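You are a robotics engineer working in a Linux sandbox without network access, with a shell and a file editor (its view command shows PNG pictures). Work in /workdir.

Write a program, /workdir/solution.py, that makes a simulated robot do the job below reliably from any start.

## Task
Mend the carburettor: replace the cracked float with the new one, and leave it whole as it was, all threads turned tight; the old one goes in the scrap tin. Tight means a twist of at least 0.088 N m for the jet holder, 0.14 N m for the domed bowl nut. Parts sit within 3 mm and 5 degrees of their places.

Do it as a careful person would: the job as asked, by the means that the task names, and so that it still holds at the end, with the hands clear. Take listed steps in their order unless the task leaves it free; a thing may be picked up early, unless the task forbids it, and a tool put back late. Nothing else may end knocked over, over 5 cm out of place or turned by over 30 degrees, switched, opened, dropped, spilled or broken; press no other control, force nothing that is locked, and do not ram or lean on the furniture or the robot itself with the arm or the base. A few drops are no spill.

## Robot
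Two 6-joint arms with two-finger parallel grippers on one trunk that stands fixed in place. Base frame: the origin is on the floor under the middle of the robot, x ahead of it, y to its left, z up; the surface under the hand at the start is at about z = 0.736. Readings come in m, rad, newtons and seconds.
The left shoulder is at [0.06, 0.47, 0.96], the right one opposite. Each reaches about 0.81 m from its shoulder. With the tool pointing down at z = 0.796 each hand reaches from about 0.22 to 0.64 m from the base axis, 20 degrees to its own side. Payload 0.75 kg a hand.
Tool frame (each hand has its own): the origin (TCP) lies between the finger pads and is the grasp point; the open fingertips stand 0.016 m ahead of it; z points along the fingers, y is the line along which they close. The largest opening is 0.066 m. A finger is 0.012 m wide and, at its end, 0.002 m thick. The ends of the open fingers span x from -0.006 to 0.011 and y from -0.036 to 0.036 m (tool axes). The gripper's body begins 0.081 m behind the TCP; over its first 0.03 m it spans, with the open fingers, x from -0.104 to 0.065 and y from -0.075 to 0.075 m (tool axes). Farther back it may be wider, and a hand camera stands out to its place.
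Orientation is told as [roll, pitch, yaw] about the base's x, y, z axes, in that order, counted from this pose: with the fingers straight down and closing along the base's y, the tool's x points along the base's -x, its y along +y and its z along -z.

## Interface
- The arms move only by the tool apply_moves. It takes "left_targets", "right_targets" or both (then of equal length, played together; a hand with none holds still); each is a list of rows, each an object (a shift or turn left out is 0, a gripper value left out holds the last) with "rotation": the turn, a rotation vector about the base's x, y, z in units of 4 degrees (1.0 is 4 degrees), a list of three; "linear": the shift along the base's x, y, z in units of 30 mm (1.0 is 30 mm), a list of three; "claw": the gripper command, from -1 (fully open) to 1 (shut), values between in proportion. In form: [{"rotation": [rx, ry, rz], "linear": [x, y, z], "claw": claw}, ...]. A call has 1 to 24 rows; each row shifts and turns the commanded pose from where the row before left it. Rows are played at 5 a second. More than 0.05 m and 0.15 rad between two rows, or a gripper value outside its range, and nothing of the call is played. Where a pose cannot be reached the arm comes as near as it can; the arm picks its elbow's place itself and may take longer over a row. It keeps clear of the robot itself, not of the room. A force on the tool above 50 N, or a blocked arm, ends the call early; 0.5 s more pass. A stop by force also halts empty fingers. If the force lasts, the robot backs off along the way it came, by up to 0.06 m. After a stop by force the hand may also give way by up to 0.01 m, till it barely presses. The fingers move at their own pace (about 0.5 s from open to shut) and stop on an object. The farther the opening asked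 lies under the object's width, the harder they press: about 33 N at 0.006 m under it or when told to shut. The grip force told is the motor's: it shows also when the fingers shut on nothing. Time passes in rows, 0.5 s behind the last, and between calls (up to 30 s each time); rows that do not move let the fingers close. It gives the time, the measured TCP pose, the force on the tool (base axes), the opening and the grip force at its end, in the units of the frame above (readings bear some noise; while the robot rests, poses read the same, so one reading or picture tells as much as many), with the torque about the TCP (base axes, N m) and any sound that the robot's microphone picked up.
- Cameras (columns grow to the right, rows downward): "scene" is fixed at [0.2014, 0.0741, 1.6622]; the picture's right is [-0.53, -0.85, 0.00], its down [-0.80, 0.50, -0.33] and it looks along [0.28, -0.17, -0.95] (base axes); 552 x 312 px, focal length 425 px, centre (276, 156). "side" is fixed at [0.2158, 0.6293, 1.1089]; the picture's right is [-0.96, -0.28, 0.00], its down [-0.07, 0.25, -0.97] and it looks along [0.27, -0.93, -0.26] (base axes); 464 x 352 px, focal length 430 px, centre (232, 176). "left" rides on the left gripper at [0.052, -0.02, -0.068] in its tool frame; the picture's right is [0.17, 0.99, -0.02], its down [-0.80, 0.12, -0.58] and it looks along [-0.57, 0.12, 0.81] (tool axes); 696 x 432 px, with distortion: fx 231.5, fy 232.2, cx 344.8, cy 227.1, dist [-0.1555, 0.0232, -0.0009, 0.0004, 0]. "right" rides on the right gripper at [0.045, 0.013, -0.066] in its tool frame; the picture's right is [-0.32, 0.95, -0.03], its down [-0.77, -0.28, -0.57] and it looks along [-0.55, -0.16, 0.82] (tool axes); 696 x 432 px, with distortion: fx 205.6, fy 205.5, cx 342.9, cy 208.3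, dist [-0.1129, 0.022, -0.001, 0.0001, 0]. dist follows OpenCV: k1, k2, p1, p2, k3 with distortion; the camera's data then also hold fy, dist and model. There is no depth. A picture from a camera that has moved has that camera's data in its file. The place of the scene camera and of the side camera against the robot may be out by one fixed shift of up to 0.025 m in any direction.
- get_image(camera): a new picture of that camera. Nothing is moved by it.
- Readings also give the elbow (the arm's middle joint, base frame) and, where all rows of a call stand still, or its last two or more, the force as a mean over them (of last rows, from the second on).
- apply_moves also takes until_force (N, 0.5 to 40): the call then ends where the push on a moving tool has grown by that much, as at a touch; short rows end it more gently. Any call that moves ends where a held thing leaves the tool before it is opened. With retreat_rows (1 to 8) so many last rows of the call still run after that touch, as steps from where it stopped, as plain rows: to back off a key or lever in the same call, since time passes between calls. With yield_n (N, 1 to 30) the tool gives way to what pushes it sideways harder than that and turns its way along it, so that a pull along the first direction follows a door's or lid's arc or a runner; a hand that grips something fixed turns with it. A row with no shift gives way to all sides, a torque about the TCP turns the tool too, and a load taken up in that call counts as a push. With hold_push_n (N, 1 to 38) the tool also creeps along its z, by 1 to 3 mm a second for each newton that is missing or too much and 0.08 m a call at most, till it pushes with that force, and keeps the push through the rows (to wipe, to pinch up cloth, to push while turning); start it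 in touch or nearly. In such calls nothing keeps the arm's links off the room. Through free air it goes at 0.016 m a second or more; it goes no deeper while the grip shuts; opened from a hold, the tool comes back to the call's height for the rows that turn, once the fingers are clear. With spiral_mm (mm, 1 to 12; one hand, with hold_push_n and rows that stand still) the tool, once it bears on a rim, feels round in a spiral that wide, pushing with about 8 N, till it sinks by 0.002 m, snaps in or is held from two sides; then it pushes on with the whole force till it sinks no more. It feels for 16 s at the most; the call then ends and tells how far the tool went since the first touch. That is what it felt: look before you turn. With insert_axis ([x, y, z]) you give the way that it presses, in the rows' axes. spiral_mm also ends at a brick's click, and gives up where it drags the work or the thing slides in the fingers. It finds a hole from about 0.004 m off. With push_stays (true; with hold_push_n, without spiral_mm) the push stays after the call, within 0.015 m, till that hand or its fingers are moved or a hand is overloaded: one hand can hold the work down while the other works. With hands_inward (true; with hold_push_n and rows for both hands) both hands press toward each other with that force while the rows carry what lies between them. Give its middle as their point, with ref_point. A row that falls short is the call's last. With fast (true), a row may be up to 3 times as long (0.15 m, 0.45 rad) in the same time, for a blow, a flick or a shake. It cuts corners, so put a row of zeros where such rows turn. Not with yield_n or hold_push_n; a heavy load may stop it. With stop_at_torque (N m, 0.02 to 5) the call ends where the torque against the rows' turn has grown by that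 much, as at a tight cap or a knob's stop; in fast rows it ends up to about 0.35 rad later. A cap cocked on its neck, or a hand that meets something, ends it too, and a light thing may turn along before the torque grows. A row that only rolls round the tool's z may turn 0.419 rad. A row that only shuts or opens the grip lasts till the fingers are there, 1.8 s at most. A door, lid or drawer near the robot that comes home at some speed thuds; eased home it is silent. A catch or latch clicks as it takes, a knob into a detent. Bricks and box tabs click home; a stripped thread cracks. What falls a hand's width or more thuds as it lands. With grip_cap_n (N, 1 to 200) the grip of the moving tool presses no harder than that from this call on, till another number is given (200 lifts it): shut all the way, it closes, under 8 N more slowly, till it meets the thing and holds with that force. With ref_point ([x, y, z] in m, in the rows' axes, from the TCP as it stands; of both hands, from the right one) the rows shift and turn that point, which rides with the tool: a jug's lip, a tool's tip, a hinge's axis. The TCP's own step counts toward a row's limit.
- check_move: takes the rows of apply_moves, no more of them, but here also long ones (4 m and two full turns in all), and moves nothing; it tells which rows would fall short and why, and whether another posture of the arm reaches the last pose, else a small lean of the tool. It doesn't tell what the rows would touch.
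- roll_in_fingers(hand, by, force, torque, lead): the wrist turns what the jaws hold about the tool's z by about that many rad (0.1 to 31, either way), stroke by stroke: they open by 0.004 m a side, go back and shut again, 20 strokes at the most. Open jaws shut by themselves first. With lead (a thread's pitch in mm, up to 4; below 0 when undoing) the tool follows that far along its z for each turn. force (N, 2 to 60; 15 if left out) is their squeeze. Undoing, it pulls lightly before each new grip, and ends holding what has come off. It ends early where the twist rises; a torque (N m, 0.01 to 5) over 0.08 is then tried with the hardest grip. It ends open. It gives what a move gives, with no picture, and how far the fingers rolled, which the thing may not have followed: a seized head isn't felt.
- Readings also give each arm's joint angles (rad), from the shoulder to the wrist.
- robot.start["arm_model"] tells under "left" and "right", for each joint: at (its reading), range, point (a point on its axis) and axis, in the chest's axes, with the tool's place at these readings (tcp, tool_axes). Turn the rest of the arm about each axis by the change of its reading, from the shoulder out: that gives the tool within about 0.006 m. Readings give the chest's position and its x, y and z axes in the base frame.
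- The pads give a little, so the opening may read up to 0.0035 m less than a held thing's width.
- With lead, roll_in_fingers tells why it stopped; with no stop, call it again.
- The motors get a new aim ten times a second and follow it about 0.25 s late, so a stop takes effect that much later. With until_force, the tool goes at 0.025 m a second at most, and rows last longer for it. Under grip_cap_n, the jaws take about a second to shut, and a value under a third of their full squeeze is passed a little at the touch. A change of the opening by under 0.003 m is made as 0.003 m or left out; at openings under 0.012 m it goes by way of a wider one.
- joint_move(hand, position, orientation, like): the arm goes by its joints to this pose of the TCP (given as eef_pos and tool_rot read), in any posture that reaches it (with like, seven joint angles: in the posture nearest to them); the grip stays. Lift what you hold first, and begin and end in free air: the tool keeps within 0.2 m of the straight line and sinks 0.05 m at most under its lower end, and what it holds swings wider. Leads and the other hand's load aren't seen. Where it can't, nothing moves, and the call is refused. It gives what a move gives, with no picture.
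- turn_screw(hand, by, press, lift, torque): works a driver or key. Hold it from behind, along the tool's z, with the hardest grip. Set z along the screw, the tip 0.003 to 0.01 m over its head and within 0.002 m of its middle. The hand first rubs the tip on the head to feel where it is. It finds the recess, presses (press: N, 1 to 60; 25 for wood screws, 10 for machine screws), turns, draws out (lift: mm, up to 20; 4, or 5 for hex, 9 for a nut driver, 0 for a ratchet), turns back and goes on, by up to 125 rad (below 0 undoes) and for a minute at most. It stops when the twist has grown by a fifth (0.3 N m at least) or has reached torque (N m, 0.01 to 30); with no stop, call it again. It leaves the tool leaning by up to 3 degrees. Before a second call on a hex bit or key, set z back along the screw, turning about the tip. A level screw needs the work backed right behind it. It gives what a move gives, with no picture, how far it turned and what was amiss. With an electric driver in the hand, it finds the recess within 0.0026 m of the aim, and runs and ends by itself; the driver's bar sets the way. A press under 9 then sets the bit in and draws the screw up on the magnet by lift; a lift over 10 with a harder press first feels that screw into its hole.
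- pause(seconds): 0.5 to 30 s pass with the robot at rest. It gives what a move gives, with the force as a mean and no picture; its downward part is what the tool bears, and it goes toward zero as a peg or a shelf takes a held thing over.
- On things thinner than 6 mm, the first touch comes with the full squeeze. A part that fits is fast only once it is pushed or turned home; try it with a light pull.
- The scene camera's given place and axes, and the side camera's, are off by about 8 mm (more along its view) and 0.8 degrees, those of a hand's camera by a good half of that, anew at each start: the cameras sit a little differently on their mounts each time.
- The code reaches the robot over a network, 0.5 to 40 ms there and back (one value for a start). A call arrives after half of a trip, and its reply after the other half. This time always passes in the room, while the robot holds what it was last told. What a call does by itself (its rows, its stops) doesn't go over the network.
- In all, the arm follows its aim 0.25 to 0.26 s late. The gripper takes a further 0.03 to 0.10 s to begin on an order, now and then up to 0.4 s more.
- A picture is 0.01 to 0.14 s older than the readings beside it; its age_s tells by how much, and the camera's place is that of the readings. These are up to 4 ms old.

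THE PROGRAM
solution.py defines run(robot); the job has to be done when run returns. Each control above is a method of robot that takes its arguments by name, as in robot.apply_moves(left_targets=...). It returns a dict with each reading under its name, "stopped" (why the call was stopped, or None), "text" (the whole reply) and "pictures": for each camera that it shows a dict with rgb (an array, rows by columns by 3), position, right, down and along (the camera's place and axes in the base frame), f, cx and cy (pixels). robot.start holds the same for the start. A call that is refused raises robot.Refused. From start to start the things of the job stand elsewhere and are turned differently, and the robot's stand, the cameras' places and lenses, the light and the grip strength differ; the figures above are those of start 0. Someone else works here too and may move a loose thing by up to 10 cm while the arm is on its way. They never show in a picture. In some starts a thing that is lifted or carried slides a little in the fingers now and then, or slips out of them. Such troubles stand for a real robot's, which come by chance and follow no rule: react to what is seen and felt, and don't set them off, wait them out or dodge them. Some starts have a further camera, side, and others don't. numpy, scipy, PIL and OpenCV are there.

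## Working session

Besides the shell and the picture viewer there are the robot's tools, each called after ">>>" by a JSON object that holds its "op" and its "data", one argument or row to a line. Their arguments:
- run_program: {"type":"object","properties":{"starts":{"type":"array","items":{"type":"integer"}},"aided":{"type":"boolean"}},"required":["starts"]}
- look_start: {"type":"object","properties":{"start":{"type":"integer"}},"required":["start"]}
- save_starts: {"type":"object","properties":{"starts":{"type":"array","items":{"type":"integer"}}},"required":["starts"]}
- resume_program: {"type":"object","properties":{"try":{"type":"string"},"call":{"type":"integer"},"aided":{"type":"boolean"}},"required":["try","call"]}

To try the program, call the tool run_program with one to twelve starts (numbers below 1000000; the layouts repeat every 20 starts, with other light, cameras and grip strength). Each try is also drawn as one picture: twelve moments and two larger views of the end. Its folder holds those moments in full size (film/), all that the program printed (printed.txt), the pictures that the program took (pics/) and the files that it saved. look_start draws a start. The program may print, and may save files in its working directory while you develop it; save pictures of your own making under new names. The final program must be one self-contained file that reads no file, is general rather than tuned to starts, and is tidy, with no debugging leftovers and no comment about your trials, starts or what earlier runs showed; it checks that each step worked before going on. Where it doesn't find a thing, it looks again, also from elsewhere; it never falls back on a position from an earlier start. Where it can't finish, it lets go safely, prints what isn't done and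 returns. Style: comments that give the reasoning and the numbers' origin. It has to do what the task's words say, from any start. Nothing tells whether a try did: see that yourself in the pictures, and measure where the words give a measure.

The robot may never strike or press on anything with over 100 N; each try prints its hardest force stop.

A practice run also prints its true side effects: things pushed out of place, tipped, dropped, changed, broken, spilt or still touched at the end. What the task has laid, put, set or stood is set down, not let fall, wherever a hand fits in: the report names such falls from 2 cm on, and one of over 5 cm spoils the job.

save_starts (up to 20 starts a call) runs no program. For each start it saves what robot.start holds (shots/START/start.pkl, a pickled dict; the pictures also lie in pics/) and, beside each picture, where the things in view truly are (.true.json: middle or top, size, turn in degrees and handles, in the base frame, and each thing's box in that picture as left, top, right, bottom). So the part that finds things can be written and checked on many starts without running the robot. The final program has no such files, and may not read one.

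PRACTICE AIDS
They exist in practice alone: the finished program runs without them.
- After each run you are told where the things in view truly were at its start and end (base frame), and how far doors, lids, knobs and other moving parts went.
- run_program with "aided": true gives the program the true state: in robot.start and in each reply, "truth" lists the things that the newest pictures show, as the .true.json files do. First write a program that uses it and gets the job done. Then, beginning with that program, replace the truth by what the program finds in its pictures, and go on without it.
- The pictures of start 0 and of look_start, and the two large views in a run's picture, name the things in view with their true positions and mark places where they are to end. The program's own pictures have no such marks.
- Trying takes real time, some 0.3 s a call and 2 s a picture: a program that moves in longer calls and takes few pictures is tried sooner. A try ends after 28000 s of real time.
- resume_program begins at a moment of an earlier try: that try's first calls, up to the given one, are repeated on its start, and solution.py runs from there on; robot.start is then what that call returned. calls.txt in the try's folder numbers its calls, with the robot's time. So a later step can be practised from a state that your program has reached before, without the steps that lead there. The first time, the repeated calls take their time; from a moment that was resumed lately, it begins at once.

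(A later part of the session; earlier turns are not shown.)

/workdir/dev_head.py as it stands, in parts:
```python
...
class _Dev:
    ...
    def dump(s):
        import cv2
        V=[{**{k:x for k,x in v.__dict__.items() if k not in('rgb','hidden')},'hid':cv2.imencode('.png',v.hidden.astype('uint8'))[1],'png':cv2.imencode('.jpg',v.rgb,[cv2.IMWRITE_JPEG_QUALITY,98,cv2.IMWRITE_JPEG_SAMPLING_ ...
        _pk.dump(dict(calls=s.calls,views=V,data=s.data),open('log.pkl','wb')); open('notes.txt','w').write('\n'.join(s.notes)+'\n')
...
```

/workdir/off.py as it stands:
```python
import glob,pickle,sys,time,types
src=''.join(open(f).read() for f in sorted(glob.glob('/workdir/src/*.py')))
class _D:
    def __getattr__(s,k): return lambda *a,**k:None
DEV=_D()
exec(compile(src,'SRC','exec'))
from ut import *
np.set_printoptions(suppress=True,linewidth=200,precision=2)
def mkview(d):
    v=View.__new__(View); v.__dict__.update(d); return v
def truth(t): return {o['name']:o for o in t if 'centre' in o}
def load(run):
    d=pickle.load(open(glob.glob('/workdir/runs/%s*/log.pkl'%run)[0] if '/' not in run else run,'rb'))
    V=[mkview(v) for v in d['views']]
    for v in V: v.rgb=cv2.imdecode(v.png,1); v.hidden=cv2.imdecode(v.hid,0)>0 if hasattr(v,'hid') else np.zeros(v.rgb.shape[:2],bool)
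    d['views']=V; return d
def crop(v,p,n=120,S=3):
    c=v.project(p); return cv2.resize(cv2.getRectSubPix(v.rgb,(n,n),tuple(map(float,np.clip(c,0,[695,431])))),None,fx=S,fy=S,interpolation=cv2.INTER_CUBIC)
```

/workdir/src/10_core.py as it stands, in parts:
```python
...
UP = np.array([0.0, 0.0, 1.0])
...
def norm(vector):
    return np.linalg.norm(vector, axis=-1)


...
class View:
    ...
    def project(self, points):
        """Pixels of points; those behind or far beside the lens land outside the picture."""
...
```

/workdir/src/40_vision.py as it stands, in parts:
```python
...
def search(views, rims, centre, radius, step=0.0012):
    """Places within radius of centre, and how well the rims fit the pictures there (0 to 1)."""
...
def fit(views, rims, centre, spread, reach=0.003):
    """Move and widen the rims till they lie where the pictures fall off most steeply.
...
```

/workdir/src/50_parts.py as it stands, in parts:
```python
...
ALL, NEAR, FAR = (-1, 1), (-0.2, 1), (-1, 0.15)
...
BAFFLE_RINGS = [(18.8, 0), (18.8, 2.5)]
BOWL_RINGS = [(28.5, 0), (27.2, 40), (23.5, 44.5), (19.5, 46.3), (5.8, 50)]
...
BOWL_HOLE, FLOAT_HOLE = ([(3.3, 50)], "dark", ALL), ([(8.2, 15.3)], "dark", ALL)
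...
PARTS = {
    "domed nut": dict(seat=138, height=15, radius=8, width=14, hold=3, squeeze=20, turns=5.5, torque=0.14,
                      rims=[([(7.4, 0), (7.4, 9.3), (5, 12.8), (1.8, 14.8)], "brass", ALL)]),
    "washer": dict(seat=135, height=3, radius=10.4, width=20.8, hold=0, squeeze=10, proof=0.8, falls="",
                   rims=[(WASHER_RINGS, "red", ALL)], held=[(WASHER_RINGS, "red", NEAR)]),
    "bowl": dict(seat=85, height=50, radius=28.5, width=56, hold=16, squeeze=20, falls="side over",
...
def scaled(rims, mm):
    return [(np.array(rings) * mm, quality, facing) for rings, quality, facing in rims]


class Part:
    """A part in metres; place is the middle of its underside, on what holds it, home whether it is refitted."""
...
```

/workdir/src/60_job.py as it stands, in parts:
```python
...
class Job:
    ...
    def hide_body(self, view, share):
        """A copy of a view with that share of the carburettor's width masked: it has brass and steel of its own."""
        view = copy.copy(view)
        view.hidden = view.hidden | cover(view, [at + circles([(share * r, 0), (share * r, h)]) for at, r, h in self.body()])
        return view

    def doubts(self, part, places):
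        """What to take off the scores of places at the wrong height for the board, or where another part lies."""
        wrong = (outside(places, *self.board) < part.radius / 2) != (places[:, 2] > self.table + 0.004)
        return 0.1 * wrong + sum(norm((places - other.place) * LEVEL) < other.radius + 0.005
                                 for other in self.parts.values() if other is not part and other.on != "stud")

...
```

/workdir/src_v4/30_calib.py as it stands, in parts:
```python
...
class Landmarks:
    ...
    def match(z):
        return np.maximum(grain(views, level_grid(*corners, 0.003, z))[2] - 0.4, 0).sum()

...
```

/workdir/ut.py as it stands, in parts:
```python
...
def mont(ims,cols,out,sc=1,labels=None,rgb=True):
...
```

View /workdir/o.png

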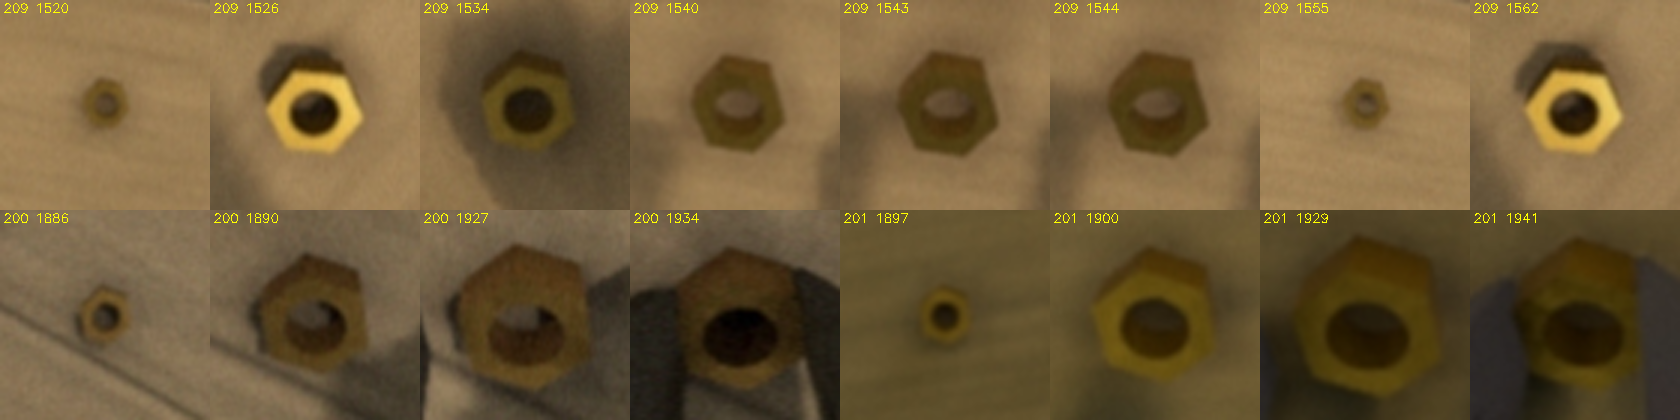

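```bash
cd /workdir && cat > t_seen.py <<'E'
import glob,re,collections,numpy as np
S=collections.defaultdict(list)
for f in sorted(glob.glob('runs/02[0-9]_*/notes.txt')):
    tag='';k=0; done=set()
    for l in open(f):
        m=re.match(r'\s*\d+ == (.*)',l)
        if m: tag=m.group(1);k=0
        m=re.match(r'\s*\d+ seen \[(.*)\] (.*)',l)
        if m:
            sc=max(map(float,m.group(2).split())); d=np.linalg.norm(list(map(float,m.group(1).split()))[:2])
            if (tag,k) not in done and k<3: S[tag,k].append((round(sc,2),f[5:8]+'_'+f[14:-10],round(d)))
            done.add((tag,k));k+=1
for k in sorted(S):
    v=sorted(S[k]); print(k,len(v),'med %.2f'%np.median([x[0] for x in v]),v[:4])
E
python3 t_seen.py
```

```text
('', 0) 3 med 0.99 [(0.86, '026_102', 1), (0.99, '027_102', 0), (0.99, '028_102', 0)]
('close bowl', 0) 1 med 1.00 [(1.0, '026_102', 5)]
('drag baffle', 0) 1 med 0.95 [(0.95, '028_102', 16)]
('drag baffle', 1) 1 med 0.99 [(0.99, '028_102', 1)]
('drag baffle', 2) 1 med 0.98 [(0.98, '028_102', 1)]
('find baffle', 0) 1 med 0.96 [(0.96, '027_102', 15)]
('find baffle', 1) 1 med 0.86 [(0.86, '027_102', 0)]
('find domed nut', 0) 1 med 0.90 [(0.9, '027_102', 4)]
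('find domed nut', 1) 1 med 0.96 [(0.96, '027_102', 19)]
('find jet holder', 0) 1 med 0.30 [(0.3, '027_102', 4)]
('find jet holder', 1) 1 med 0.36 [(0.36, '027_102', 89)]
('find new float', 0) 1 med 0.17 [(0.17, '027_102', 15)]
('find new float', 1) 1 med 0.20 [(0.2, '027_102', 118)]
('knock baffle', 0) 2 med 0.70 [(0.4, '028_102', 20), (1.0, '026_102', 0)]
('knock baffle', 1) 1 med 0.99 [(0.99, '028_102', 20)]
('pick baffle', 0) 29 med 0.96 [(0.64, '024_109', 0), (0.65, '029_209', 0), (0.66, '024_112', 0), (0.67, '025_112', 0)]
('pick baffle', 1) 29 med 0.99 [(0.09, '025_101', 8), (0.3, '024_109', 2), (0.81, '024_112', 1), (0.84, '024_119', 1)]
('pick baffle', 2) 19 med 0.95 [(-0.0, '024_109', 14), (0.03, '025_101', 8), (0.67, '024_112', 4), (0.73, '024_119', 1)]
('pick bowl', 0) 24 med 0.82 [(0.61, '021_8', 1), (0.62, '021_114', 1), (0.73, '024_109', 0), (0.73, '024_112', 0)]
('pick bowl', 1) 24 med 0.85 [(0.09, '029_203', 15), (0.26, '029_208', 10), (0.43, '024_110', 1), (0.62, '021_114', 1)]
('pick bowl', 2) 13 med 0.82 [(0.02, '029_203', 14), (0.1, '029_208', 15), (0.13, '024_110', 15), (0.62, '021_114', 2)]
('pick cracked float', 0) 1 med 0.96 [(0.96, '024_104', 4)]
('pick cracked float', 1) 1 med 0.95 [(0.95, '024_104', 1)]
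('pick domed nut', 0) 22 med 0.96 [(0.76, '029_208', 0), (0.78, '029_218', 0), (0.82, '024_100', 0), (0.83, '029_201', 0)]
('pick domed nut', 1) 22 med 0.99 [(0.03, '025_113', 9), (0.04, '029_201', 8), (0.81, '029_218', 1), (0.83, '024_100', 1)]
('pick domed nut', 2) 13 med 1.00 [(0.02, '025_113', 3), (0.02, '029_201', 13), (0.81, '029_218', 1), (0.94, '029_208', 0)]
('pick jet holder', 0) 27 med 0.95 [(0.54, '024_119', 2), (0.56, '029_209', 1), (0.78, '029_200', 0), (0.8, '029_203', 0)]
('pick jet holder', 1) 27 med 0.95 [(0.52, '024_119', 2), (0.56, '029_209', 1), (0.69, '024_109', 1), (0.84, '029_203', 1)]
('pick jet holder', 2) 12 med 0.94 [(0.39, '024_119', 13), (0.48, '029_209', 0), (0.79, '029_203', 0), (0.89, '029_200', 0)]
('pick new float', 0) 29 med 1.00 [(0.89, '024_119', 5), (0.92, '029_208', 0), (0.97, '024_117', 5), (0.98, '024_110', 2)]
('pick new float', 1) 29 med 0.99 [(0.5, '024_104', 1), (0.76, '024_101', 2), (0.87, '025_101', 1), (0.87, '029_200', 0)]
('pick new float', 2) 12 med 0.94 [(0.03, '024_104', 14), (0.76, '029_214', 1), (0.9, '029_208', 1), (0.92, '029_216', 0)]
('pick washer', 0) 25 med 1.00 [(0.79, '029_203', 0), (0.96, '024_110', 0), (0.98, '029_200', 0), (1.0, '021_114', 0)]
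('pick washer', 1) 25 med 1.00 [(0.5, '021_8', 1), (0.97, '024_110', 1), (1.0, '021_114', 0), (1.0, '021_35', 1)]
('pick washer', 2) 12 med 1.00 [(0.01, '021_8', 2), (1.0, '021_35', 1), (1.0, '029_200', 1), (1.0, '029_201', 1)]
('put baffle', 0) 2 med 0.14 [(0.1, '024_102', 9), (0.17, '025_101', 13)]
('put baffle', 1) 2 med 0.79 [(0.65, '024_102', 49), (0.92, '025_101', 36)]
('put baffle', 2) 1 med 0.18 [(0.18, '024_102', 14)]
('put domed nut', 0) 1 med 0.00 [(0.0, '029_218', 15)]
('put domed nut', 1) 1 med 0.29 [(0.29, '029_218', 75)]
('put domed nut', 2) 1 med 0.00 [(0.0, '029_218', 15)]
('put jet holder', 0) 2 med 0.00 [(0.0, '024_101', 15), (0.0, '024_117', 14)]
('put jet holder', 1) 2 med 0.40 [(0.37, '024_101', 43), (0.43, '024_117', 44)]
('put jet holder', 2) 2 med 0.00 [(0.0, '024_101', 15), (0.0, '024_117', 15)]
('put washer', 0) 2 med 0.01 [(0.01, '024_109', 14), (0.01, '025_113', 7)]
('put washer', 1) 2 med 0.64 [(0.27, '024_109', 26), (1.0, '025_113', 55)]
('put washer', 2) 1 med 0.00 [(0.0, '024_109', 15)]
('set baffle', 0) 30 med 0.97 [(0.62, '024_109', 1), (0.66, '024_112', 1), (0.66, '029_209', 1), (0.71, '025_112', 1)]
('set baffle', 1) 1 med 0.61 [(0.61, '024_109', 1)]
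('set baffle', 2) 1 med 0.68 [(0.68, '024_109', 1)]
('set bowl', 0) 32 med 0.83 [(0.56, '021_5', 2), (0.64, '021_114', 1), (0.64, '021_8', 1), (0.72, '025_112', 1)]
('set bowl', 1) 3 med 0.63 [(0.57, '021_5', 2), (0.63, '021_114', 1), (0.64, '021_8', 1)]
('set bowl', 2) 3 med 0.61 [(0.42, '021_5', 2), (0.61, '021_114', 1), (0.77, '021_8', 0)]
('set cracked float', 0) 29 med 0.97 [(0.84, '024_104', 4), (0.84, '029_203', 1), (0.9, '029_209', 2), (0.92, '024_106', 0)]
('set domed nut', 0) 34 med 0.98 [(0.66, '029_208', 0), (0.78, '024_109', 1), (0.81, '024_100', 1), (0.82, '029_218', 1)]
('set jet holder', 0) 30 med 0.97 [(0.52, '029_209', 2), (0.53, '024_119', 1), (0.77, '029_200', 1), (0.8, '024_109', 1)]
('set jet holder', 1) 2 med 0.54 [(0.53, '024_119', 1), (0.54, '029_209', 2)]
('set jet holder', 2) 1 med 0.38 [(0.38, '024_119', 13)]
('set new float', 0) 2 med 1.00 [(1.0, '024_101', 3), (1.0, '024_112', 1)]
('set washer', 0) 34 med 1.00 [(0.8, '029_203', 1), (0.95, '029_209', 1), (0.96, '024_110', 1), (0.99, '025_101', 0)]
('stand baffle', 0) 1 med 1.00 [(1.0, '027_102', 5)]
('stand domed nut', 0) 2 med 0.99 [(0.99, '026_102', 0), (1.0, '027_102', 3)]
('stand jet holder', 0) 1 med 0.93 [(0.93, '026_102', 0)]
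```

```bash
cd /workdir && cat t_s.py | head -30; cat > mkds.py <<'E'
import pickle,glob,re
out=[]
order=["domed nut", "washer", "bowl", "jet holder", "baffle"]
for f in sorted(glob.glob('runs/02[1459]_*/notes.txt')):
    try: d=pickle.load(open(f[:-9]+'log.pkl','rb'))
    except Exception: continue
    V={v['call']:v for v in d['views']}
    tag='';cp=None; got=set(); cnt={}
    for l in open(f):
        m=re.match(r'\s*\d+ CP (\d+)',l)
        if m: cp=int(m.group(1))
        m=re.match(r'\s*\d+ == (.*)',l)
        if m: tag=m.group(1)
        m=re.match(r'\s*(\d+) seen \[(.*)\] (.*)',l)
        if m and tag.split()[0] in('set','pick'):
            c=int(m.group(1))
            if c in got or c not in V or cnt.get(tag,0)>=4: continue
            got.add(c); cnt[tag]=cnt.get(tag,0)+1
            key='cp%d'%(cp+(tag.split()[0]=='set'))
            if key in d['data']:
                S=d['data'][key]; S={**S,'job':{k:v for k,v in S['job'].items() if k not in('room','spots','leaflet')},'arms':None}
                out.append(dict(run=f[5:-10],tag=tag,k=cnt[tag],view=V[c],S=S))
pickle.dump(out,open('ds_seen.pkl','wb')); print(len(out))
E
python3 mkds.py; ls -la ds_seen.pkl
```

```text
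from off import *
import os
def mkjob(d,cp):
    S=d['data'][cp]; st=d['data'].get('start0',d['data']['start'])
    job=Job(types.SimpleNamespace(start=st)); job.__dict__.update(S['job']); job.parts={}
    for k,x in S['parts'].items():
        p=job.parts[k]=Part(k,job.mm,**PARTS[k]); p.__dict__.update({a:b for a,b in x.items() if a in('place','on','home')})
    for a,(x,o) in zip(job.arms,S['arms']): a.__dict__.update(x); a.kin.move(o)
    job.main=job.arms[S['main']]; return job
def cps(d): return sorted((int(k[2:]) for k in d['data'] if k.startswith('cp')))
if __name__=='__main__':
    ims=[];lab=[]
    for run in ['019_start35','019_start8','021_start5','021_start8','021_start35','021_start113','021_start114']:
        d=load(run); job=mkjob(d,'cp%d'%min(3,cps(d)[-1])); b=job.parts['bowl']
        L=open('runs/%s/notes.txt'%run).read().splitlines(); seen={int(l.split()[0]) for l in L if ' seen ' in l}
        if b.on=='stud': b.place=[k['p'] for k in d['calls'] if 'p' in k and k['tag']=='set bowl' and k['w']<.06][-1]
        for v in [v for v in d['views'] if v.call in seen and 'bowl' in v.tag][:5]:
            out=[]
            c=np.r_[b.place[:2],job.table]
            A=(BOWL_RINGS,"any",ALL); H=([(3.3,50)],"dark",ALL); G=(BOWL_RINGS[2:],"grey",ALL)
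            for rims in ([A],[H],[G],[A,H],[A,H,G]):
                pl,sc=search([v],scaled(rims,job.mm),c,0.13); near=norm(pl-c)<0.008; far=norm(pl-c)>0.015
                out.append('%.2f/%.2f %s'%(sc[near].max(),sc[far].max(),np.round((pl[near][sc[near].argmax()]-c)[:2]*1e3)))
            print(run,v.call,*out); ims.append(crop(v,c+UP*.03,100,2)); lab.append(v.call)
    mont(ims,7,'pics/a.png',labels=lab)
630
-rw-r--r-- 1 agent agent 94544753 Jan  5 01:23 ds_seen.pkl
```

```bash
cd /workdir && cat > t_r2.py <<'E'
from off import *
D=pickle.load(open('ds_seen.pkl','rb'))
def job_of(S):
    job=Job.__new__(Job); job.__dict__.update(S['job']); job.parts={}
    for k,x in S['parts'].items():
        p=job.parts[k]=Part(k,job.mm,**PARTS[k]); p.__dict__.update({a:b for a,b in x.items() if a in('place','on','home')})
    return job
def view_of(e):
    v=mkview(e['view']); v.rgb=cv2.imdecode(v.png,1); v.hidden=cv2.imdecode(v.hid,0)>0; return v
if __name__=='__main__':
    name=sys.argv[1]; rows=[]
    for e in D:
        if not e['tag'].endswith(name) or e['k']>2: continue
        job=job_of(e['S']); p=job.parts[name]; v=view_of(e)
        pl,sc=search([v],p.rims,p.place,0.012); c=pl[sc.argmax()]
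        if sc.max()<0.33: continue
        each=[search([v],[r],c,0.0013)[1].max() for r in p.rims]
        rows.append((sc.max(),'%s %s'%(e['run'][1:3]+e['run'][9:],' '.join('%.2f'%x for x in each)),crop(v,c+UP*p.height/2,int(sys.argv[2]),200/int(sys.argv[2]))))
    rows.sort(key=lambda r:r[0]); print(len(rows))
    rows=rows[:12]+rows[len(rows)//2:][:4]
    mont([r[2] for r in rows],8,'o_%s.png'%name[:3],labels=[r[1] for r in rows])
E
python3 t_r2.py bowl 100; python3 t_r2.py baffle 90; python3 t_r2.py "jet holder" 50; python3 t_r2.py "domed nut" 50; python3 -c "
import cv2,numpy as np
cv2.imwrite('o.png',np.vstack([cv2.imread('o_%s.png'%n) for n in ('bow','baf','jet')]))"
```

```text
78
88
84
75
```

View /workdir/o.png

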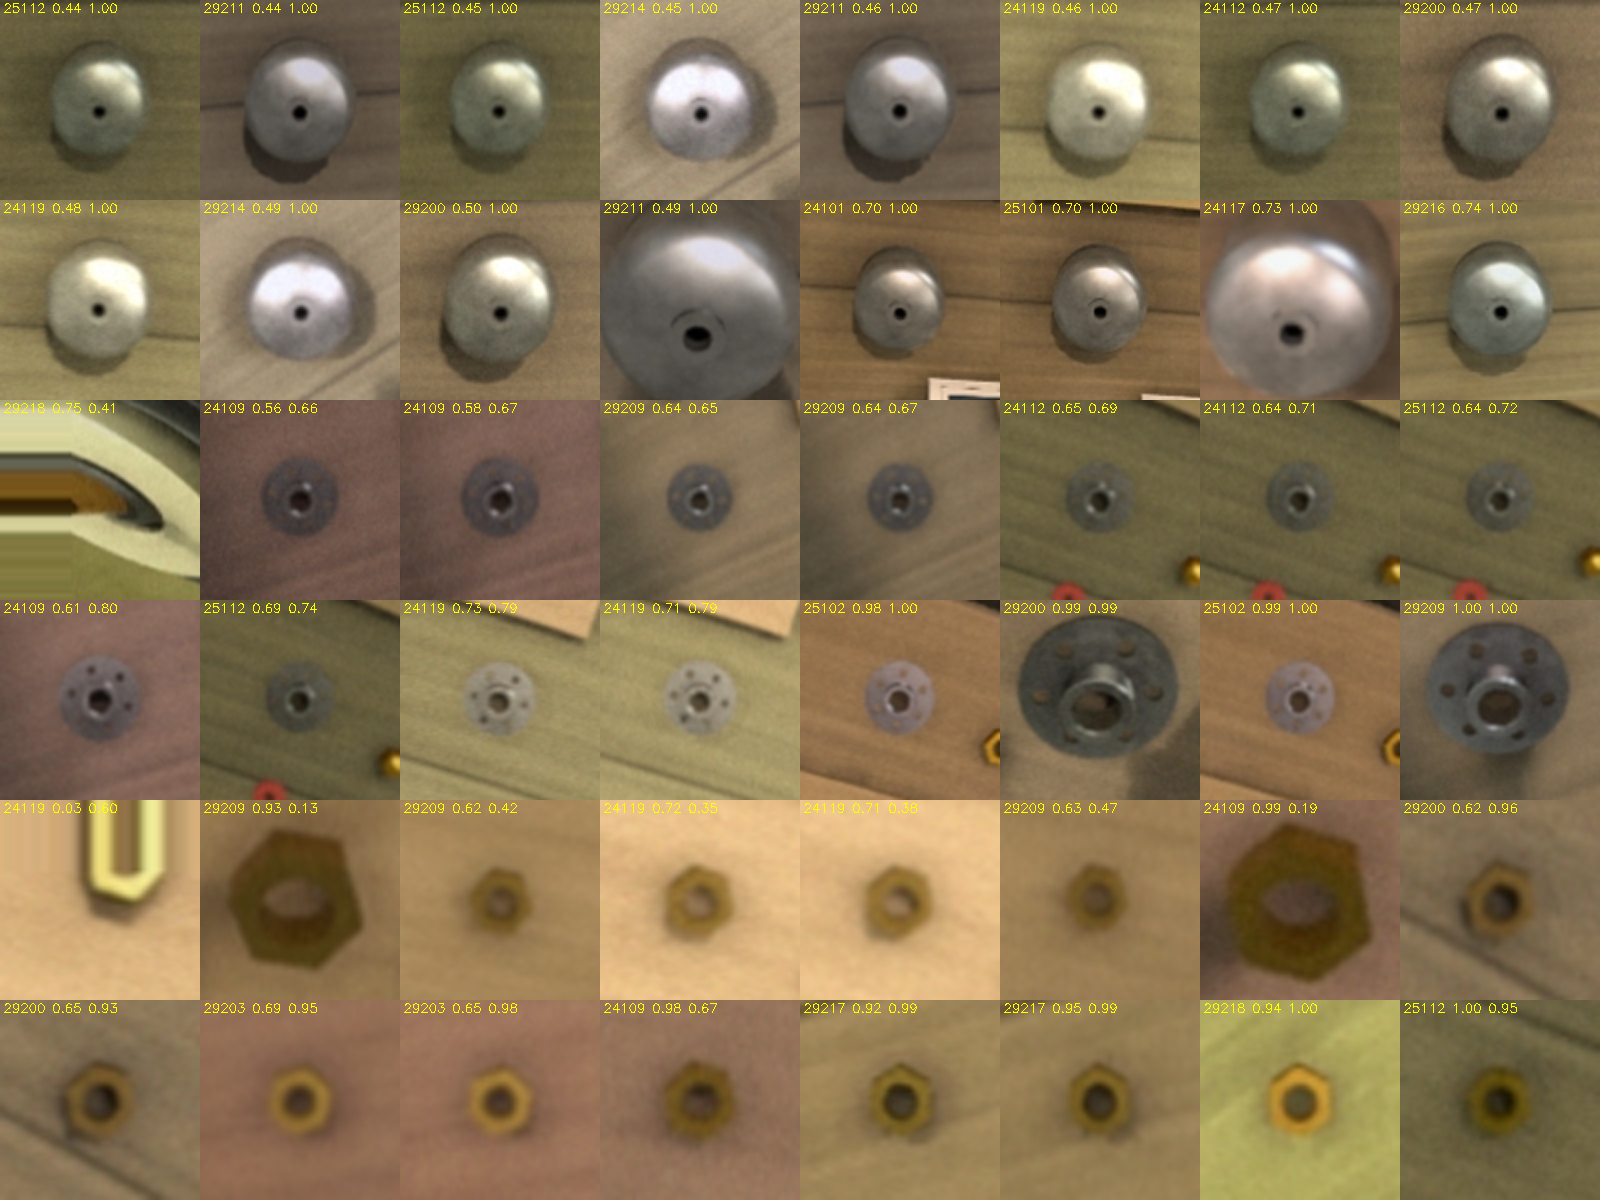

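```bash
cd /workdir && cat > t_r3.py <<'E'
from t_r2 import *
J=[(8.8, 0), (8.8, 9.3)]; N=PARTS['domed nut']['rims'][0][0]
C={'jet holder':[(J,'brass',ALL),(J,'any',ALL),([(5,9.3)],'dark',ALL),([(5,9.3)],'any',ALL)],
'baffle':[(BAFFLE_RINGS,'any',ALL),(BAFFLE_RINGS,'grey',ALL),([(5.2,10)],'any',ALL),([(5.2,10)],'dark',ALL)],
'bowl':[(BOWL_RINGS,'any',ALL),BOWL_HOLE],
'domed nut':[(N,'brass',ALL),(N,'any',ALL)]}
name=sys.argv[1]; R=C[name]; combos=[c for n in range(1,4) for c in itertools.combinations(range(len(R)),n)]
T={c:[] for c in combos}; F={c:[] for c in combos}; FN={c:[] for c in combos}
for e in D:
    if not e['tag'].endswith(name) or e['k']>2 or (e['k']==1 and 'pick' in e['tag']): continue
    job=job_of(e['S']); p=job.parts[name]; v=job.hide_body(view_of(e),1.0)
    pl,sc=search([v],p.rims,p.place,0.012); c=pl[sc.argmax()]
    if sc.max()<0.42 or not (0<v.project(c)).all(): continue
    res=[search([v],scaled([r],job.mm),c,0.11) for r in R]; pl=res[0][0]; dd=job.doubts(p,pl); r=norm(pl-c)
    for cb in combos:
        s=np.mean([res[i][1] for i in cb],0)-dd
        T[cb].append(s[r<0.003].max()); F[cb].append(s[r>2*p.radius+0.004].max()); FN[cb].append(s[(r>0.005)&(r<2*p.radius+0.015)].max())
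for cb in combos: print(name,cb,'true',np.sort(T[cb])[:5],'far false',np.sort(F[cb])[::-1][:5],'near false',np.sort(FN[cb])[::-1][:4])
E
(python3 t_r3.py "jet holder"; python3 t_r3.py "domed nut") > a.txt & (python3 t_r3.py baffle; python3 t_r3.py bowl) > b.txt; wait; cat a.txt b.txt
```

```text
jet holder (0,) true [0.64 0.64 0.65 0.73 0.83] far false [0.39 0.38 0.35 0.34 0.33] near false [0.48 0.39 0.39 0.39]
jet holder (1,) true [1. 1. 1. 1. 1.] far false [0.81 0.8  0.79 0.79 0.79] near false [0.74 0.73 0.73 0.73]
jet holder (2,) true [0.35 0.4  0.44 0.46 0.67] far false [0.82 0.8  0.74 0.73 0.72] near false [0.68 0.6  0.57 0.57]
jet holder (3,) true [0.88 0.94 0.94 0.97 0.98] far false [0.95 0.89 0.89 0.88 0.88] near false [1.   1.   0.99 0.99]
jet holder (0, 1) true [0.82 0.82 0.82 0.87 0.92] far false [0.59 0.58 0.48 0.46 0.44] near false [0.55 0.53 0.53 0.51]
jet holder (0, 2) true [0.46 0.53 0.54 0.58 0.78] far false [0.43 0.41 0.41 0.4  0.39] near false [0.45 0.37 0.37 0.36]
jet holder (0, 3) true [0.75 0.79 0.8  0.83 0.89] far false [0.59 0.58 0.57 0.57 0.53] near false [0.71 0.68 0.66 0.65]
jet holder (1, 2) true [0.53 0.58 0.67 0.72 0.84] far false [0.59 0.58 0.56 0.54 0.54] near false [0.54 0.54 0.54 0.52]
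jet holder (1, 3) true [0.93 0.96 0.97 0.97 0.98] far false [0.73 0.69 0.67 0.65 0.63] near false [0.85 0.83 0.82 0.81]
jet holder (2, 3) true [0.61 0.63 0.63 0.65 0.84] far false [0.85 0.82 0.74 0.74 0.73] near false [0.75 0.73 0.71 0.71]
jet holder (0, 1, 2) true [0.63 0.69 0.69 0.72 0.85] far false [0.47 0.43 0.41 0.4  0.4 ] near false [0.46 0.44 0.42 0.4 ]
jet holder (0, 1, 3) true [0.83 0.86 0.87 0.89 0.93] far false [0.59 0.53 0.52 0.52 0.5 ] near false [0.67 0.66 0.66 0.65]
jet holder (0, 2, 3) true [0.61 0.64 0.67 0.71 0.85] far false [0.58 0.57 0.56 0.55 0.51] near false [0.59 0.56 0.54 0.53]
jet holder (1, 2, 3) true [0.66 0.71 0.76 0.76 0.89] far false [0.67 0.66 0.66 0.62 0.59] near false [0.68 0.67 0.66 0.66]
domed nut (0,) true [0.69 0.74 0.79 0.8  0.81] far false [0.45 0.39 0.37 0.37 0.3 ] near false [0.5  0.48 0.41 0.41]
domed nut (1,) true [1. 1. 1. 1. 1.] far false [0.84 0.84 0.8  0.79 0.76] near false [0.8  0.78 0.78 0.75]
domed nut (0, 1) true [0.85 0.87 0.89 0.9  0.9 ] far false [0.6  0.56 0.53 0.51 0.5 ] near false [0.58 0.53 0.53 0.5 ]
baffle (0,) true [0.55 0.58 0.64 0.64 0.68] far false [0.77 0.75 0.68 0.66 0.65] near false [0.55 0.49 0.48 0.47]
baffle (1,) true [0.65 0.67 0.68 0.74 0.76] far false [0.58 0.42 0.42 0.4  0.4 ] near false [0.53 0.4  0.38 0.38]
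baffle (2,) true [0.94 0.98 0.99 0.99 1.  ] far false [0.99 0.97 0.94 0.93 0.92] near false [0.94 0.9  0.87 0.84]
baffle (3,) true [0.27 0.32 0.35 0.35 0.35] far false [0.81 0.8  0.77 0.75 0.75] near false [0.84 0.75 0.71 0.7 ]
baffle (0, 1) true [0.6  0.65 0.66 0.67 0.71] far false [0.57 0.51 0.47 0.47 0.42] near false [0.54 0.41 0.39 0.36]
baffle (0, 2) true [0.77 0.79 0.8  0.82 0.84] far false [0.6  0.6  0.59 0.59 0.59] near false [0.59 0.58 0.57 0.57]
baffle (0, 3) true [0.57 0.59 0.61 0.68 0.68] far false [0.53 0.51 0.51 0.49 0.49] near false [0.53 0.46 0.46 0.45]
baffle (1, 2) true [0.81 0.82 0.84 0.85 0.87] far false [0.5  0.49 0.48 0.48 0.46] near false [0.55 0.53 0.52 0.5 ]
baffle (1, 3) true [0.58 0.58 0.6  0.63 0.68] far false [0.44 0.43 0.42 0.41 0.41] near false [0.47 0.44 0.41 0.41]
baffle (2, 3) true [0.63 0.66 0.67 0.68 0.68] far false [0.85 0.82 0.79 0.76 0.75] near false [0.8  0.76 0.73 0.71]
baffle (0, 1, 2) true [0.73 0.75 0.77 0.78 0.81] far false [0.49 0.48 0.48 0.4  0.4 ] near false [0.54 0.46 0.45 0.45]
baffle (0, 1, 3) true [0.69 0.7  0.72 0.72 0.73] far false [0.44 0.41 0.39 0.39 0.38] near false [0.37 0.37 0.35 0.34]
baffle (0, 2, 3) true [0.71 0.73 0.74 0.78 0.78] far false [0.62 0.6  0.57 0.56 0.56] near false [0.61 0.57 0.55 0.55]
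baffle (1, 2, 3) true [0.72 0.72 0.73 0.75 0.78] far false [0.57 0.56 0.52 0.52 0.5 ] near false [0.57 0.51 0.51 0.51]
bowl (0,) true [0.44 0.46 0.46 0.47 0.47] far false [0.5  0.48 0.44 0.42 0.38] near false [0.63 0.62 0.55 0.55]
bowl (1,) true [1. 1. 1. 1. 1.] far false [1. 1. 1. 1. 1.] near false [0.97 0.92 0.87 0.86]
bowl (0, 1) true [0.72 0.73 0.73 0.73 0.74] far false [0.66 0.59 0.52 0.5  0.49] near false [0.51 0.5  0.48 0.46]
```

```bash
cd /workdir && cat > t_r4.py <<'E'
from t_r2 import *
J=[(8.8, 0), (8.8, 9.3)]
A=(J,'brass',ALL);B=([(5,9.3)],'dark',ALL);Cc=([(5,9.3)],'any',ALL)
name='jet holder';O=[]
for e in D:
    if e['tag']!='pick '+name or e['k']<2: continue
    job=job_of(e['S']); p=job.parts[name]; v=view_of(e)
    if v.C[2]-p.place[2]>0.14: continue
    pl,sc=search([v],p.rims,p.place,0.012); c=pl[sc.argmax()]
    if sc.max()<0.42: continue
    f=[fit([v],scaled(r,job.mm),c,[0.003,0.003,1e-5,0.0004])[0] for r in([A,B],[A],[A,Cc],[A,(J,'any',ALL)],[A,Cc,(J,'any',ALL)])]
    O.append(np.hstack([((x-f[0])@v.Rt)[:2]*1e3 for x in f[1:]]))
    if sc.max()<0.8: print(e['run'],sc.max(),O[-1])
O=np.array(O);print(len(O),O.mean(0),O.std(0),np.abs(O).max(0))
E
python3 t_r4.py; for r in 200 201; do echo R$r; awk '/== take washer/{f=1} /CP 2/{f=0} f' runs/029_start$r/notes.txt | grep -v -E " body |inspect" | cut -c1-170; done
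```

```text
024_start109 0.5856029192606609 [ 0.01 -0.03  0.85 -0.    0.02 -0.01  0.05 -0.06]
024_start119 0.4813776214917501 [ 0.07 -0.2  -0.02 -0.18  0.07 -0.26  0.06 -0.25]
029_start203 0.7943972945213318 [-0.19  0.22 -0.11  0.05 -0.09  0.22 -0.15  0.07]
029_start209 0.48204727967580163 [ 0.09 -0.05 -0.07 -0.03  0.09 -0.07 -0.06 -0.03]
37 [-0.15 -0.03 -0.09 -0.01 -0.14 -0.03 -0.14 -0.01] [0.15 0.19 0.19 0.14 0.15 0.19 0.12 0.12] [0.63 0.75 0.85 0.46 0.56 0.73 0.49 0.33]
R200
 430 == take washer
 476 touched [1.7 2.2 -2.7] w30.8 F0 
 476 miss [ 2.75 -0.12  0.  ]
 477 gripped [2.9 3.6 -0.0] w19.0 F0 
 481 STOP stopped in row 2 (right hand): the held thing left the tool; the commanded pose is now the measured one
 482 MISHAP the washer slipped out of the fingers [408.63 -50.87 878.66]
 484 released [0.2 0.3 -0.0] w34.4 F0 
 503 route right 0 0
 503 == take washer
 553 touched [1.8 0.1 -3.6] w30.2 F3 
 553 miss [1.21 1.27 0.  ]
 554 gripped [2.2 1.9 0.3] w18.8 F-0 
 561 STOP stopped in row 2 (right hand): the held thing left the tool; the commanded pose is now the measured one
 562 MISHAP the washer slipped out of the fingers [408.47 -50.67 880.42]
 564 released [0.9 0.7 0.2] w34.4 F1 
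 583 route right 0 0
 583 == take washer
 626 touched [-0.4 0.3 -3.5] w30.8 F3 
 626 miss [-0.02 -0.53  0.  ]
 627 gripped [1.0 2.4 -0.0] w19.4 F4 
 636 STOP stopped in row 2 (right hand): the held thing left the tool; the commanded pose is now the measured one
 637 MISHAP the washer slipped out of the fingers [409.51 -49.85 880.3 ]
 639 released [0.0 0.1 -1.9] w34.4 F-0 
 663 route right 0 0
 663 == take washer
 711 touched [0.6 -0.0 -3.8] w30.2 F4 
 711 miss [0.37 0.48 0.  ]
 712 gripped [1.9 1.5 0.1] w18.8 F0 
 730 drawn True [0.3 0.1 0.1] w18.8 F-3 
 731 == set washer
 761 down [0.8 -0.1 -0.2] w18.8 F14 
 764 released [0.0 0.2 0.0] w35.0 F-1 
 778 seen [-1.62  1.05 -1.05] 0.9965 0.8955
R201
 423 == take washer
 469 touched [0.1 -0.3 -3.4] w29.2 F9 
 469 miss [-0.21  0.28  0.  ]
 470 gripped [0.6 1.7 0.4] w20.2 F2 
 477 STOP stopped in row 2 (right hand): the held thing left the tool; the commanded pose is now the measured one
 478 MISHAP the washer slipped out of the fingers [434.92 -51.09 874.86]
 480 released [0.2 -0.2 0.0] w35.3 F0 
 502 route right 0 0
 502 == take washer
 541 touched [0.8 1.9 -0.9] w30.2 F0 
 541 miss [ 1.9  -0.67  0.  ]
 542 gripped [2.1 3.4 0.0] w20.2 F0 
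 548 STOP stopped in row 2 (right hand): the held thing left the tool; the commanded pose is now the measured one
 549 MISHAP the washer slipped out of the fingers [434.98 -50.97 878.85]
 551 released [-0.3 0.2 -0.0] w35.3 F0 
 575 route right 0 0
 575 == take washer
 616 touched [-0.7 -0.4 -3.1] w31.3 F5 
 616 miss [-0.74 -0.25  0.  ]
 617 gripped [0.0 1.9 -0.2] w20.2 F1 
 623 drawn False [-2.2 -1.7 -22.0] w19.8 F-10 
 638 STOP stopped in row 2 (right hand): the held thing left the tool; the commanded pose is now the measured one
 639 MISHAP the washer slipped out of the fingers [435.32 -54.9  878.13]
 641 released [-0.4 0.3 -0.0] w35.3 F2 
 668 route right 0 0
 668 == take washer
 714 touched [0.8 0.2 -3.2] w30.2 F4 
 714 miss [0.62 0.47 0.  ]
 715 gripped [1.6 2.7 0.2] w19.8 F0 
 731 drawn True [-0.3 -0.1 0.2] w19.8 F-1 
 732 == set washer
 755 down [0.1 -0.8 0.9] w19.8 F8 
 758 released [0.4 0.1 0.2] w34.9 F-0 
 771 seen [ 0.24  0.3  -0.71] 0.9 1
```

```bash
cd /workdir && cat calls.py; python3 calls.py 029_start200 616 637; python3 calls.py 029_start200 704 730;  python3 calls.py 029_start201 462 478
```

```text
from off import *
d=load(sys.argv[1]); a,b=int(sys.argv[2]),int(sys.argv[3]); ref=None
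f1=lambda v,k=1,n=1:'['+' '.join('%.*f'%(n,x*k) for x in v)+']'
for i in range(a,min(b,len(d['calls'])),int(sys.argv[4]) if len(sys.argv)>4 else 1):
    k=d['calls'][i]
    if 'p' not in k: continue
    p=k['p']
    if ref is None: ref=p; print('ref',f1(ref,1e3))
    print(i+1,f1(p-ref,1e3),'t',f1(k['R'][:2,2],57.3),'r%.2f w%.1f g%.0f'%(k['q'][5],k['w']*1e3,k['g']),'F',f1(k['f']),'%.2f'%k['m'][2],f1(k['lead'],1e3,0) if 'lead' in k else '',(k['reply']['stopped'] or '')[30:60])
ref [406.4 -53.1 878.3]
617 [0.0 0.0 0.0] t [-0.2 -0.2] r-0.00 w30.8 g0 F [1.8 2.0 1.1] 0.03 [1 0 7] 
618 [0.2 0.1 0.0] t [-0.2 -0.2] r-0.00 w30.8 g0 F [0.0 0.4 1.8] 0.02 [1 0 6] 
619 [0.5 0.4 -1.8] t [-0.1 -0.1] r-0.00 w30.8 g0 F [0.2 -0.3 1.7] 0.03 [1 0 6] 
620 [0.8 0.9 -2.7] t [-0.1 -0.1] r-0.00 w30.8 g0 F [0.1 2.8 1.5] 0.02 [1 -0 5] 
621 [0.5 0.6 -5.2] t [-0.1 -0.1] r-0.00 w30.8 g0 F [1.8 1.4 0.8] -0.03 [1 -0 6] 
622 [0.2 0.0 -7.2] t [-0.1 -0.1] r-0.00 w30.8 g0 F [3.0 2.2 5.6] 0.02 [2 -0 7] 
623 [0.2 0.0 -7.2] t [-0.1 -0.1] r-0.00 w30.8 g0 F [-0.4 1.2 6.2] 0.03 [2 0 5] 
624 [0.3 0.1 -7.2] t [-0.1 -0.1] r-0.00 w30.8 g0 F [3.0 3.5 7.0] 0.02 [1 1 10] 
625 [-0.1 0.3 -7.0] t [-0.1 -0.1] r-0.00 w30.8 g0 F [-5.2 -5.3 -0.7] 0.00 [2 2 14] 
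626 [0.2 0.5 -7.1] t [-0.1 0.0] r-0.00 w30.8 g0 F [2.0 3.2 2.8] 0.02 [1 1 10] 
627 [0.3 1.0 -7.1] t [0.0 0.1] r-0.00 w19.4 g9 F [-1.4 -1.5 4.2] 0.01 [1 1 10] 
629 [-1.1 -0.8 -7.0] t [0.1 0.1] r-0.00 w19.4 g9 F [3.9 5.7 5.5] 0.02 [1 1 18] 
630 [-1.2 -0.9 -7.0] t [0.1 0.1] r-0.00 w19.4 g9 F [1.5 2.2 3.7] 0.01 [2 1 20] 
631 [-1.4 -1.0 -6.9] t [0.1 0.1] r-0.00 w19.4 g9 F [-0.7 -0.8 -6.1] 0.00 [2 2 22] 
632 [-2.0 -1.8 -5.4] t [-0.1 -0.2] r-0.00 w19.4 g9 F [1.3 1.5 -6.2] 0.09 [3 2 23] 
633 [-2.1 -1.8 -5.2] t [-0.1 -0.3] r-0.00 w19.4 g9 F [-2.9 -3.7 -8.2] 0.09 [4 2 24] 
634 [-2.4 -2.0 -2.9] t [-0.3 -0.3] r-0.00 w19.4 g9 F [-5.1 -6.1 -8.6] 0.05 [5 3 23] 
635 [-2.4 -2.1 -2.8] t [-0.3 -0.3] r-0.00 w19.2 g9 F [-3.3 -3.1 -7.0] 0.03 [5 3 24] 
636 [1.4 1.3 1.9] t [0.6 0.7] r0.00 w5.3 g11 F [0.3 1.3 4.5] 0.04 [3 0 21]  the held thing left the tool;
637 [1.5 1.4 1.9] t [0.6 0.7] r0.00 w5.3 g10 F [1.2 1.2 1.7] 0.01 [2 2 13] 
ref [406.7 -53.4 871.3]
705 [0.0 0.0 0.0] t [-0.0 -0.1] r0.00 w30.2 g0 F [-1.2 -2.1 0.3] -0.02 [-0 -0 7] 
706 [0.0 0.0 0.0] t [-0.0 -0.1] r0.00 w30.2 g0 F [-1.8 -0.8 1.2] 0.01 [-0 -0 6] 
707 [0.0 0.0 0.0] t [-0.0 -0.1] r0.00 w30.2 g0 F [0.6 0.3 1.7] 0.01 [0 0 4] 
708 [0.3 0.3 -0.1] t [-0.0 -0.0] r0.00 w30.2 g0 F [-2.5 -3.7 3.6] -0.03 [-0 0 3] 
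709 [0.8 0.4 -0.4] t [0.1 0.0] r0.00 w30.2 g0 F [0.9 0.3 8.5] -0.02 [-1 -0 1] 
710 [0.9 0.5 -0.5] t [0.2 0.2] r0.00 w30.2 g0 F [1.9 0.8 15.4] 0.02 [-1 -0 -0] 
711 [0.8 0.4 -0.4] t [0.2 0.2] r-0.00 w30.2 g0 F [-3.9 -4.9 3.5] -0.02 [1 2 10] 
712 [0.8 0.3 -0.3] t [0.3 0.1] r-0.00 w18.8 g8 F [-4.6 -5.6 0.5] 0.01 [1 2 10] 
714 [-0.3 -1.0 1.4] t [0.3 0.3] r-0.00 w18.8 g8 F [-3.5 -4.3 -0.8] -0.01 [1 2 16] 
715 [-0.1 -0.2 3.0] t [0.5 0.3] r0.00 w18.8 g9 F [1.5 2.1 1.6] -0.01 [1 1 17] 
716 [-0.1 -0.3 3.0] t [0.5 0.1] r0.01 w18.8 g8 F [2.0 2.7 2.7] 0.04 [2 1 19] 
717 [-0.1 -0.3 3.0] t [0.5 0.1] r0.01 w18.8 g8 F [-0.3 -0.1 0.0] 0.00 [2 2 21] 
718 [-0.2 -0.3 3.0] t [0.5 0.1] r0.01 w18.8 g8 F [-0.6 -1.7 -1.9] 0.01 [2 2 24] 
719 [-0.3 0.2 2.3] t [0.5 0.5] r0.00 w18.8 g8 F [5.9 6.5 1.3] 0.01 [2 1 26] 
720 [-1.1 -1.0 2.1] t [0.3 0.1] r0.00 w18.8 g8 F [0.3 -0.8 -2.4] 0.01 [3 2 28] 
721 [-1.1 -0.9 5.0] t [0.1 -0.0] r0.00 w18.8 g8 F [0.0 -0.8 -3.3] 0.03 [2 2 28] 
722 [-1.2 -1.0 5.9] t [0.1 -0.0] r0.00 w18.8 g8 F [0.1 0.4 -2.8] -0.02 [2 1 30] 
723 [-1.3 -1.1 7.6] t [0.1 -0.1] r0.00 w18.8 g9 F [1.2 1.3 -4.3] 0.00 [3 1 31] 
724 [-1.0 -1.1 10.1] t [0.1 -0.1] r0.00 w18.8 g8 F [0.4 0.5 -4.7] -0.01 [2 1 32] 
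725 [-1.3 -1.9 13.1] t [-0.1 -0.3] r0.00 w18.8 g8 F [0.8 0.4 -2.0] -0.01 [2 2 32] 
726 [-1.7 -2.5 15.4] t [-0.1 -0.2] r0.00 w18.8 g9 F [0.1 0.2 -2.8] -0.01 [3 3 32] 
727 [-1.3 -2.1 17.8] t [0.1 -0.1] r-0.01 w18.8 g8 F [0.9 0.8 -1.6] 0.01 [3 3 31] 
728 [-1.3 -1.7 19.8] t [0.1 -0.1] r-0.01 w18.8 g8 F [-1.8 -0.9 -2.2] 0.02 [3 3 31] 
729 [-1.0 -1.7 21.6] t [0.1 0.0] r-0.00 w18.8 g8 F [0.0 -0.4 -2.8] 0.04 [2 3 33] 
730 [-0.8 -1.1 24.6] t [0.2 0.0] r-0.00 w18.8 g8 F [-0.3 -1.4 -2.8] 0.02 [2 2 32] 
ref [434.0 -51.7 868.8]
463 [0.0 0.0 0.0] t [-0.1 0.1] r0.00 w29.2 g0 F [-5.8 -6.1 -2.2] -0.02 [2 2 11] 
464 [0.2 0.2 -0.5] t [0.1 0.2] r0.00 w29.2 g0 F [4.0 5.0 10.8] 0.02 [1 0 6] 
465 [0.9 0.2 -0.2] t [0.2 0.3] r0.00 w29.2 g0 F [0.0 -1.6 0.3] 0.01 [1 2 12] 
466 [0.8 0.3 -0.3] t [0.2 0.3] r0.00 w29.2 g0 F [-1.2 -1.8 0.6] -0.01 [1 1 9] 
467 [0.3 -0.1 -0.3] t [0.1 0.1] r0.00 w29.2 g0 F [-3.6 -3.2 -0.6] -0.03 [1 1 7] 
468 [0.3 -0.2 -0.7] t [0.1 0.1] r0.00 w29.2 g0 F [6.2 6.0 10.8] -0.01 [-0 -0 4] 
469 [0.3 -0.2 -0.7] t [0.1 0.1] r0.00 w29.2 g0 F [0.1 -1.0 8.7] 0.01 [1 2 10] 
470 [-0.5 0.4 -0.3] t [0.1 0.1] r0.00 w20.2 g9 F [-1.5 -0.9 1.9] 0.02 [2 1 9] 
472 [-1.5 -0.9 -0.7] t [0.1 0.2] r0.00 w20.2 g9 F [6.6 6.8 5.0] 0.01 [3 2 18] 
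473 [-1.5 -0.9 -0.7] t [0.1 0.2] r0.00 w20.2 g9 F [2.1 1.5 2.2] -0.07 [3 1 21] 
474 [-1.9 -1.4 -0.5] t [0.0 0.0] r0.00 w20.2 g9 F [-1.4 -0.7 -6.3] 0.01 [3 2 24] 
475 [-2.8 -2.6 0.3] t [-0.3 -0.4] r0.00 w20.2 g9 F [-4.7 -5.1 -10.4] 0.01 [4 3 26] 
476 [-2.8 -2.8 4.0] t [-0.4 -0.4] r0.00 w20.2 g9 F [-5.4 -4.2 -6.0] 0.00 [5 3 23] 
477 [-0.2 -0.7 5.7] t [0.1 0.2] r0.00 w5.4 g23 F [0.0 -1.6 -0.2] 0.00 [3 2 23]  the held thing left the tool;
478 [-0.2 -0.7 5.7] t [0.1 0.2] r0.00 w5.4 g11 F [-1.0 -1.1 -0.5] -0.02 [2 2 14] 
```

```bash
cd /workdir && for f in runs/02[1459]_*/notes.txt; do echo -n "${f:5:12} "; awk '/== take washer/{f=1} /== set washer/{f=0} f' $f | grep -E "gripped|MISHAP|drawn" | sed -E 's/^ *[0-9]+ //; s/MISHAP the washer (slipped|sticks).*/SLIP/; s/drawn (True|False).*/\1/; s/gripped //' | tr '\n' ' '; echo; done
```

```text
021_start113 [0.5 0.9 1.3] w18.7 F1  True 
021_start114 [-0.8 -0.6 -3.3] w18.8 F2  False SLIP [-1.5 0.3 -3.3] w18.8 F0  False SLIP [-1.4 0.7 -3.1] w18.8 F0  False SLIP [-1.2 0.5 -3.1] w18.6 F1  True 
021_start117 [-0.3 -1.1 -3.0] w17.6 F1  False SLIP [-0.5 -0.9 -2.7] w17.6 F-0  SLIP MISHAP the fingers did not get round the washer [312.72 139.43 872.44] [-0.5 -1.1 -2.5] w17.6 F0  True 
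021_start35/ [0.2 1.3 -2.9] w19.2 F1  False SLIP [-0.7 0.1 -2.9] w18.0 F3  False SLIP [0.9 0.8 -2.6] w18.3 F-0  True 
021_start5/n [1.0 -0.0 -3.9] w19.6 F1  SLIP [-0.4 -1.5 -4.0] w18.4 F0  True 
021_start8/n [-1.2 1.2 -2.8] w18.4 F0  True 
024_start100 [1.2 0.4 -2.0] w18.9 F5  True 
024_start101 [-0.2 -0.3 -2.0] w20.1 F-1  True 
024_start102 [0.1 0.8 -3.8] w19.8 F2  True 
024_start104 [0.7 -0.2 -3.4] w19.7 F0  True 
024_start106 [0.6 -0.5 -2.7] w18.4 F0  True 
024_start107 MISHAP the fingers did not get round the washer [335.72  14.74 865.34] [0.4 -0.9 -2.8] w19.1 F-0  True 
024_start109 [0.7 0.8 -3.5] w18.5 F-0  True 
024_start110 [1.1 -0.2 -3.7] w19.4 F1  True 
024_start112 [0.7 0.1 -3.5] w18.7 F-1  True 
024_start113 [0.3 0.3 -3.5] w19.4 F-0  True 
024_start117 [0.3 -0.3 -3.1] w17.6 F1  True 
024_start119 [0.8 0.1 -3.3] w19.0 F1  True 
025_start101 [1.5 1.8 -1.9] w20.1 F0  True 
025_start102 [1.6 2.9 -2.9] w19.8 F-0  False True 
025_start112 [1.9 1.0 -3.3] w18.7 F-0  SLIP [1.1 1.8 -3.2] w18.7 F2  True 
025_start113 [3.0 2.9 2.0] w18.7 F2  True 
029_start200 [2.9 3.6 -0.0] w19.0 F0  SLIP [2.2 1.9 0.3] w18.8 F-0  SLIP [1.0 2.4 -0.0] w19.4 F4  SLIP [1.9 1.5 0.1] w18.8 F0  True 
029_start201 [0.6 1.7 0.4] w20.2 F2  SLIP [2.1 3.4 0.0] w20.2 F0  SLIP [0.0 1.9 -0.2] w20.2 F1  False SLIP [1.6 2.7 0.2] w19.8 F0  True 
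029_start203 [2.1 -2.2 0.0] w20.3 F0  True 
029_start205 [1.8 1.9 0.1] w19.0 F-0  True 
029_start208 [1.6 -2.2 1.9] w19.1 F-0  True 
029_start209 [1.1 2.5 -0.0] w18.4 F3  False True 
029_start211 [0.6 1.8 0.0] w19.7 F1  False SLIP [1.3 1.2 0.1] w19.7 F1  True 
029_start214 [1.1 -3.3 0.0] w18.9 F3  False True 
029_start216 [1.6 3.5 0.1] w20.0 F1  True 
029_start217 [1.9 -3.2 0.1] w18.0 F0  SLIP [2.8 -2.5 0.0] w18.5 F0  True 
029_start218 [1.7 -1.7 -0.0] w17.9 F2  True 
```

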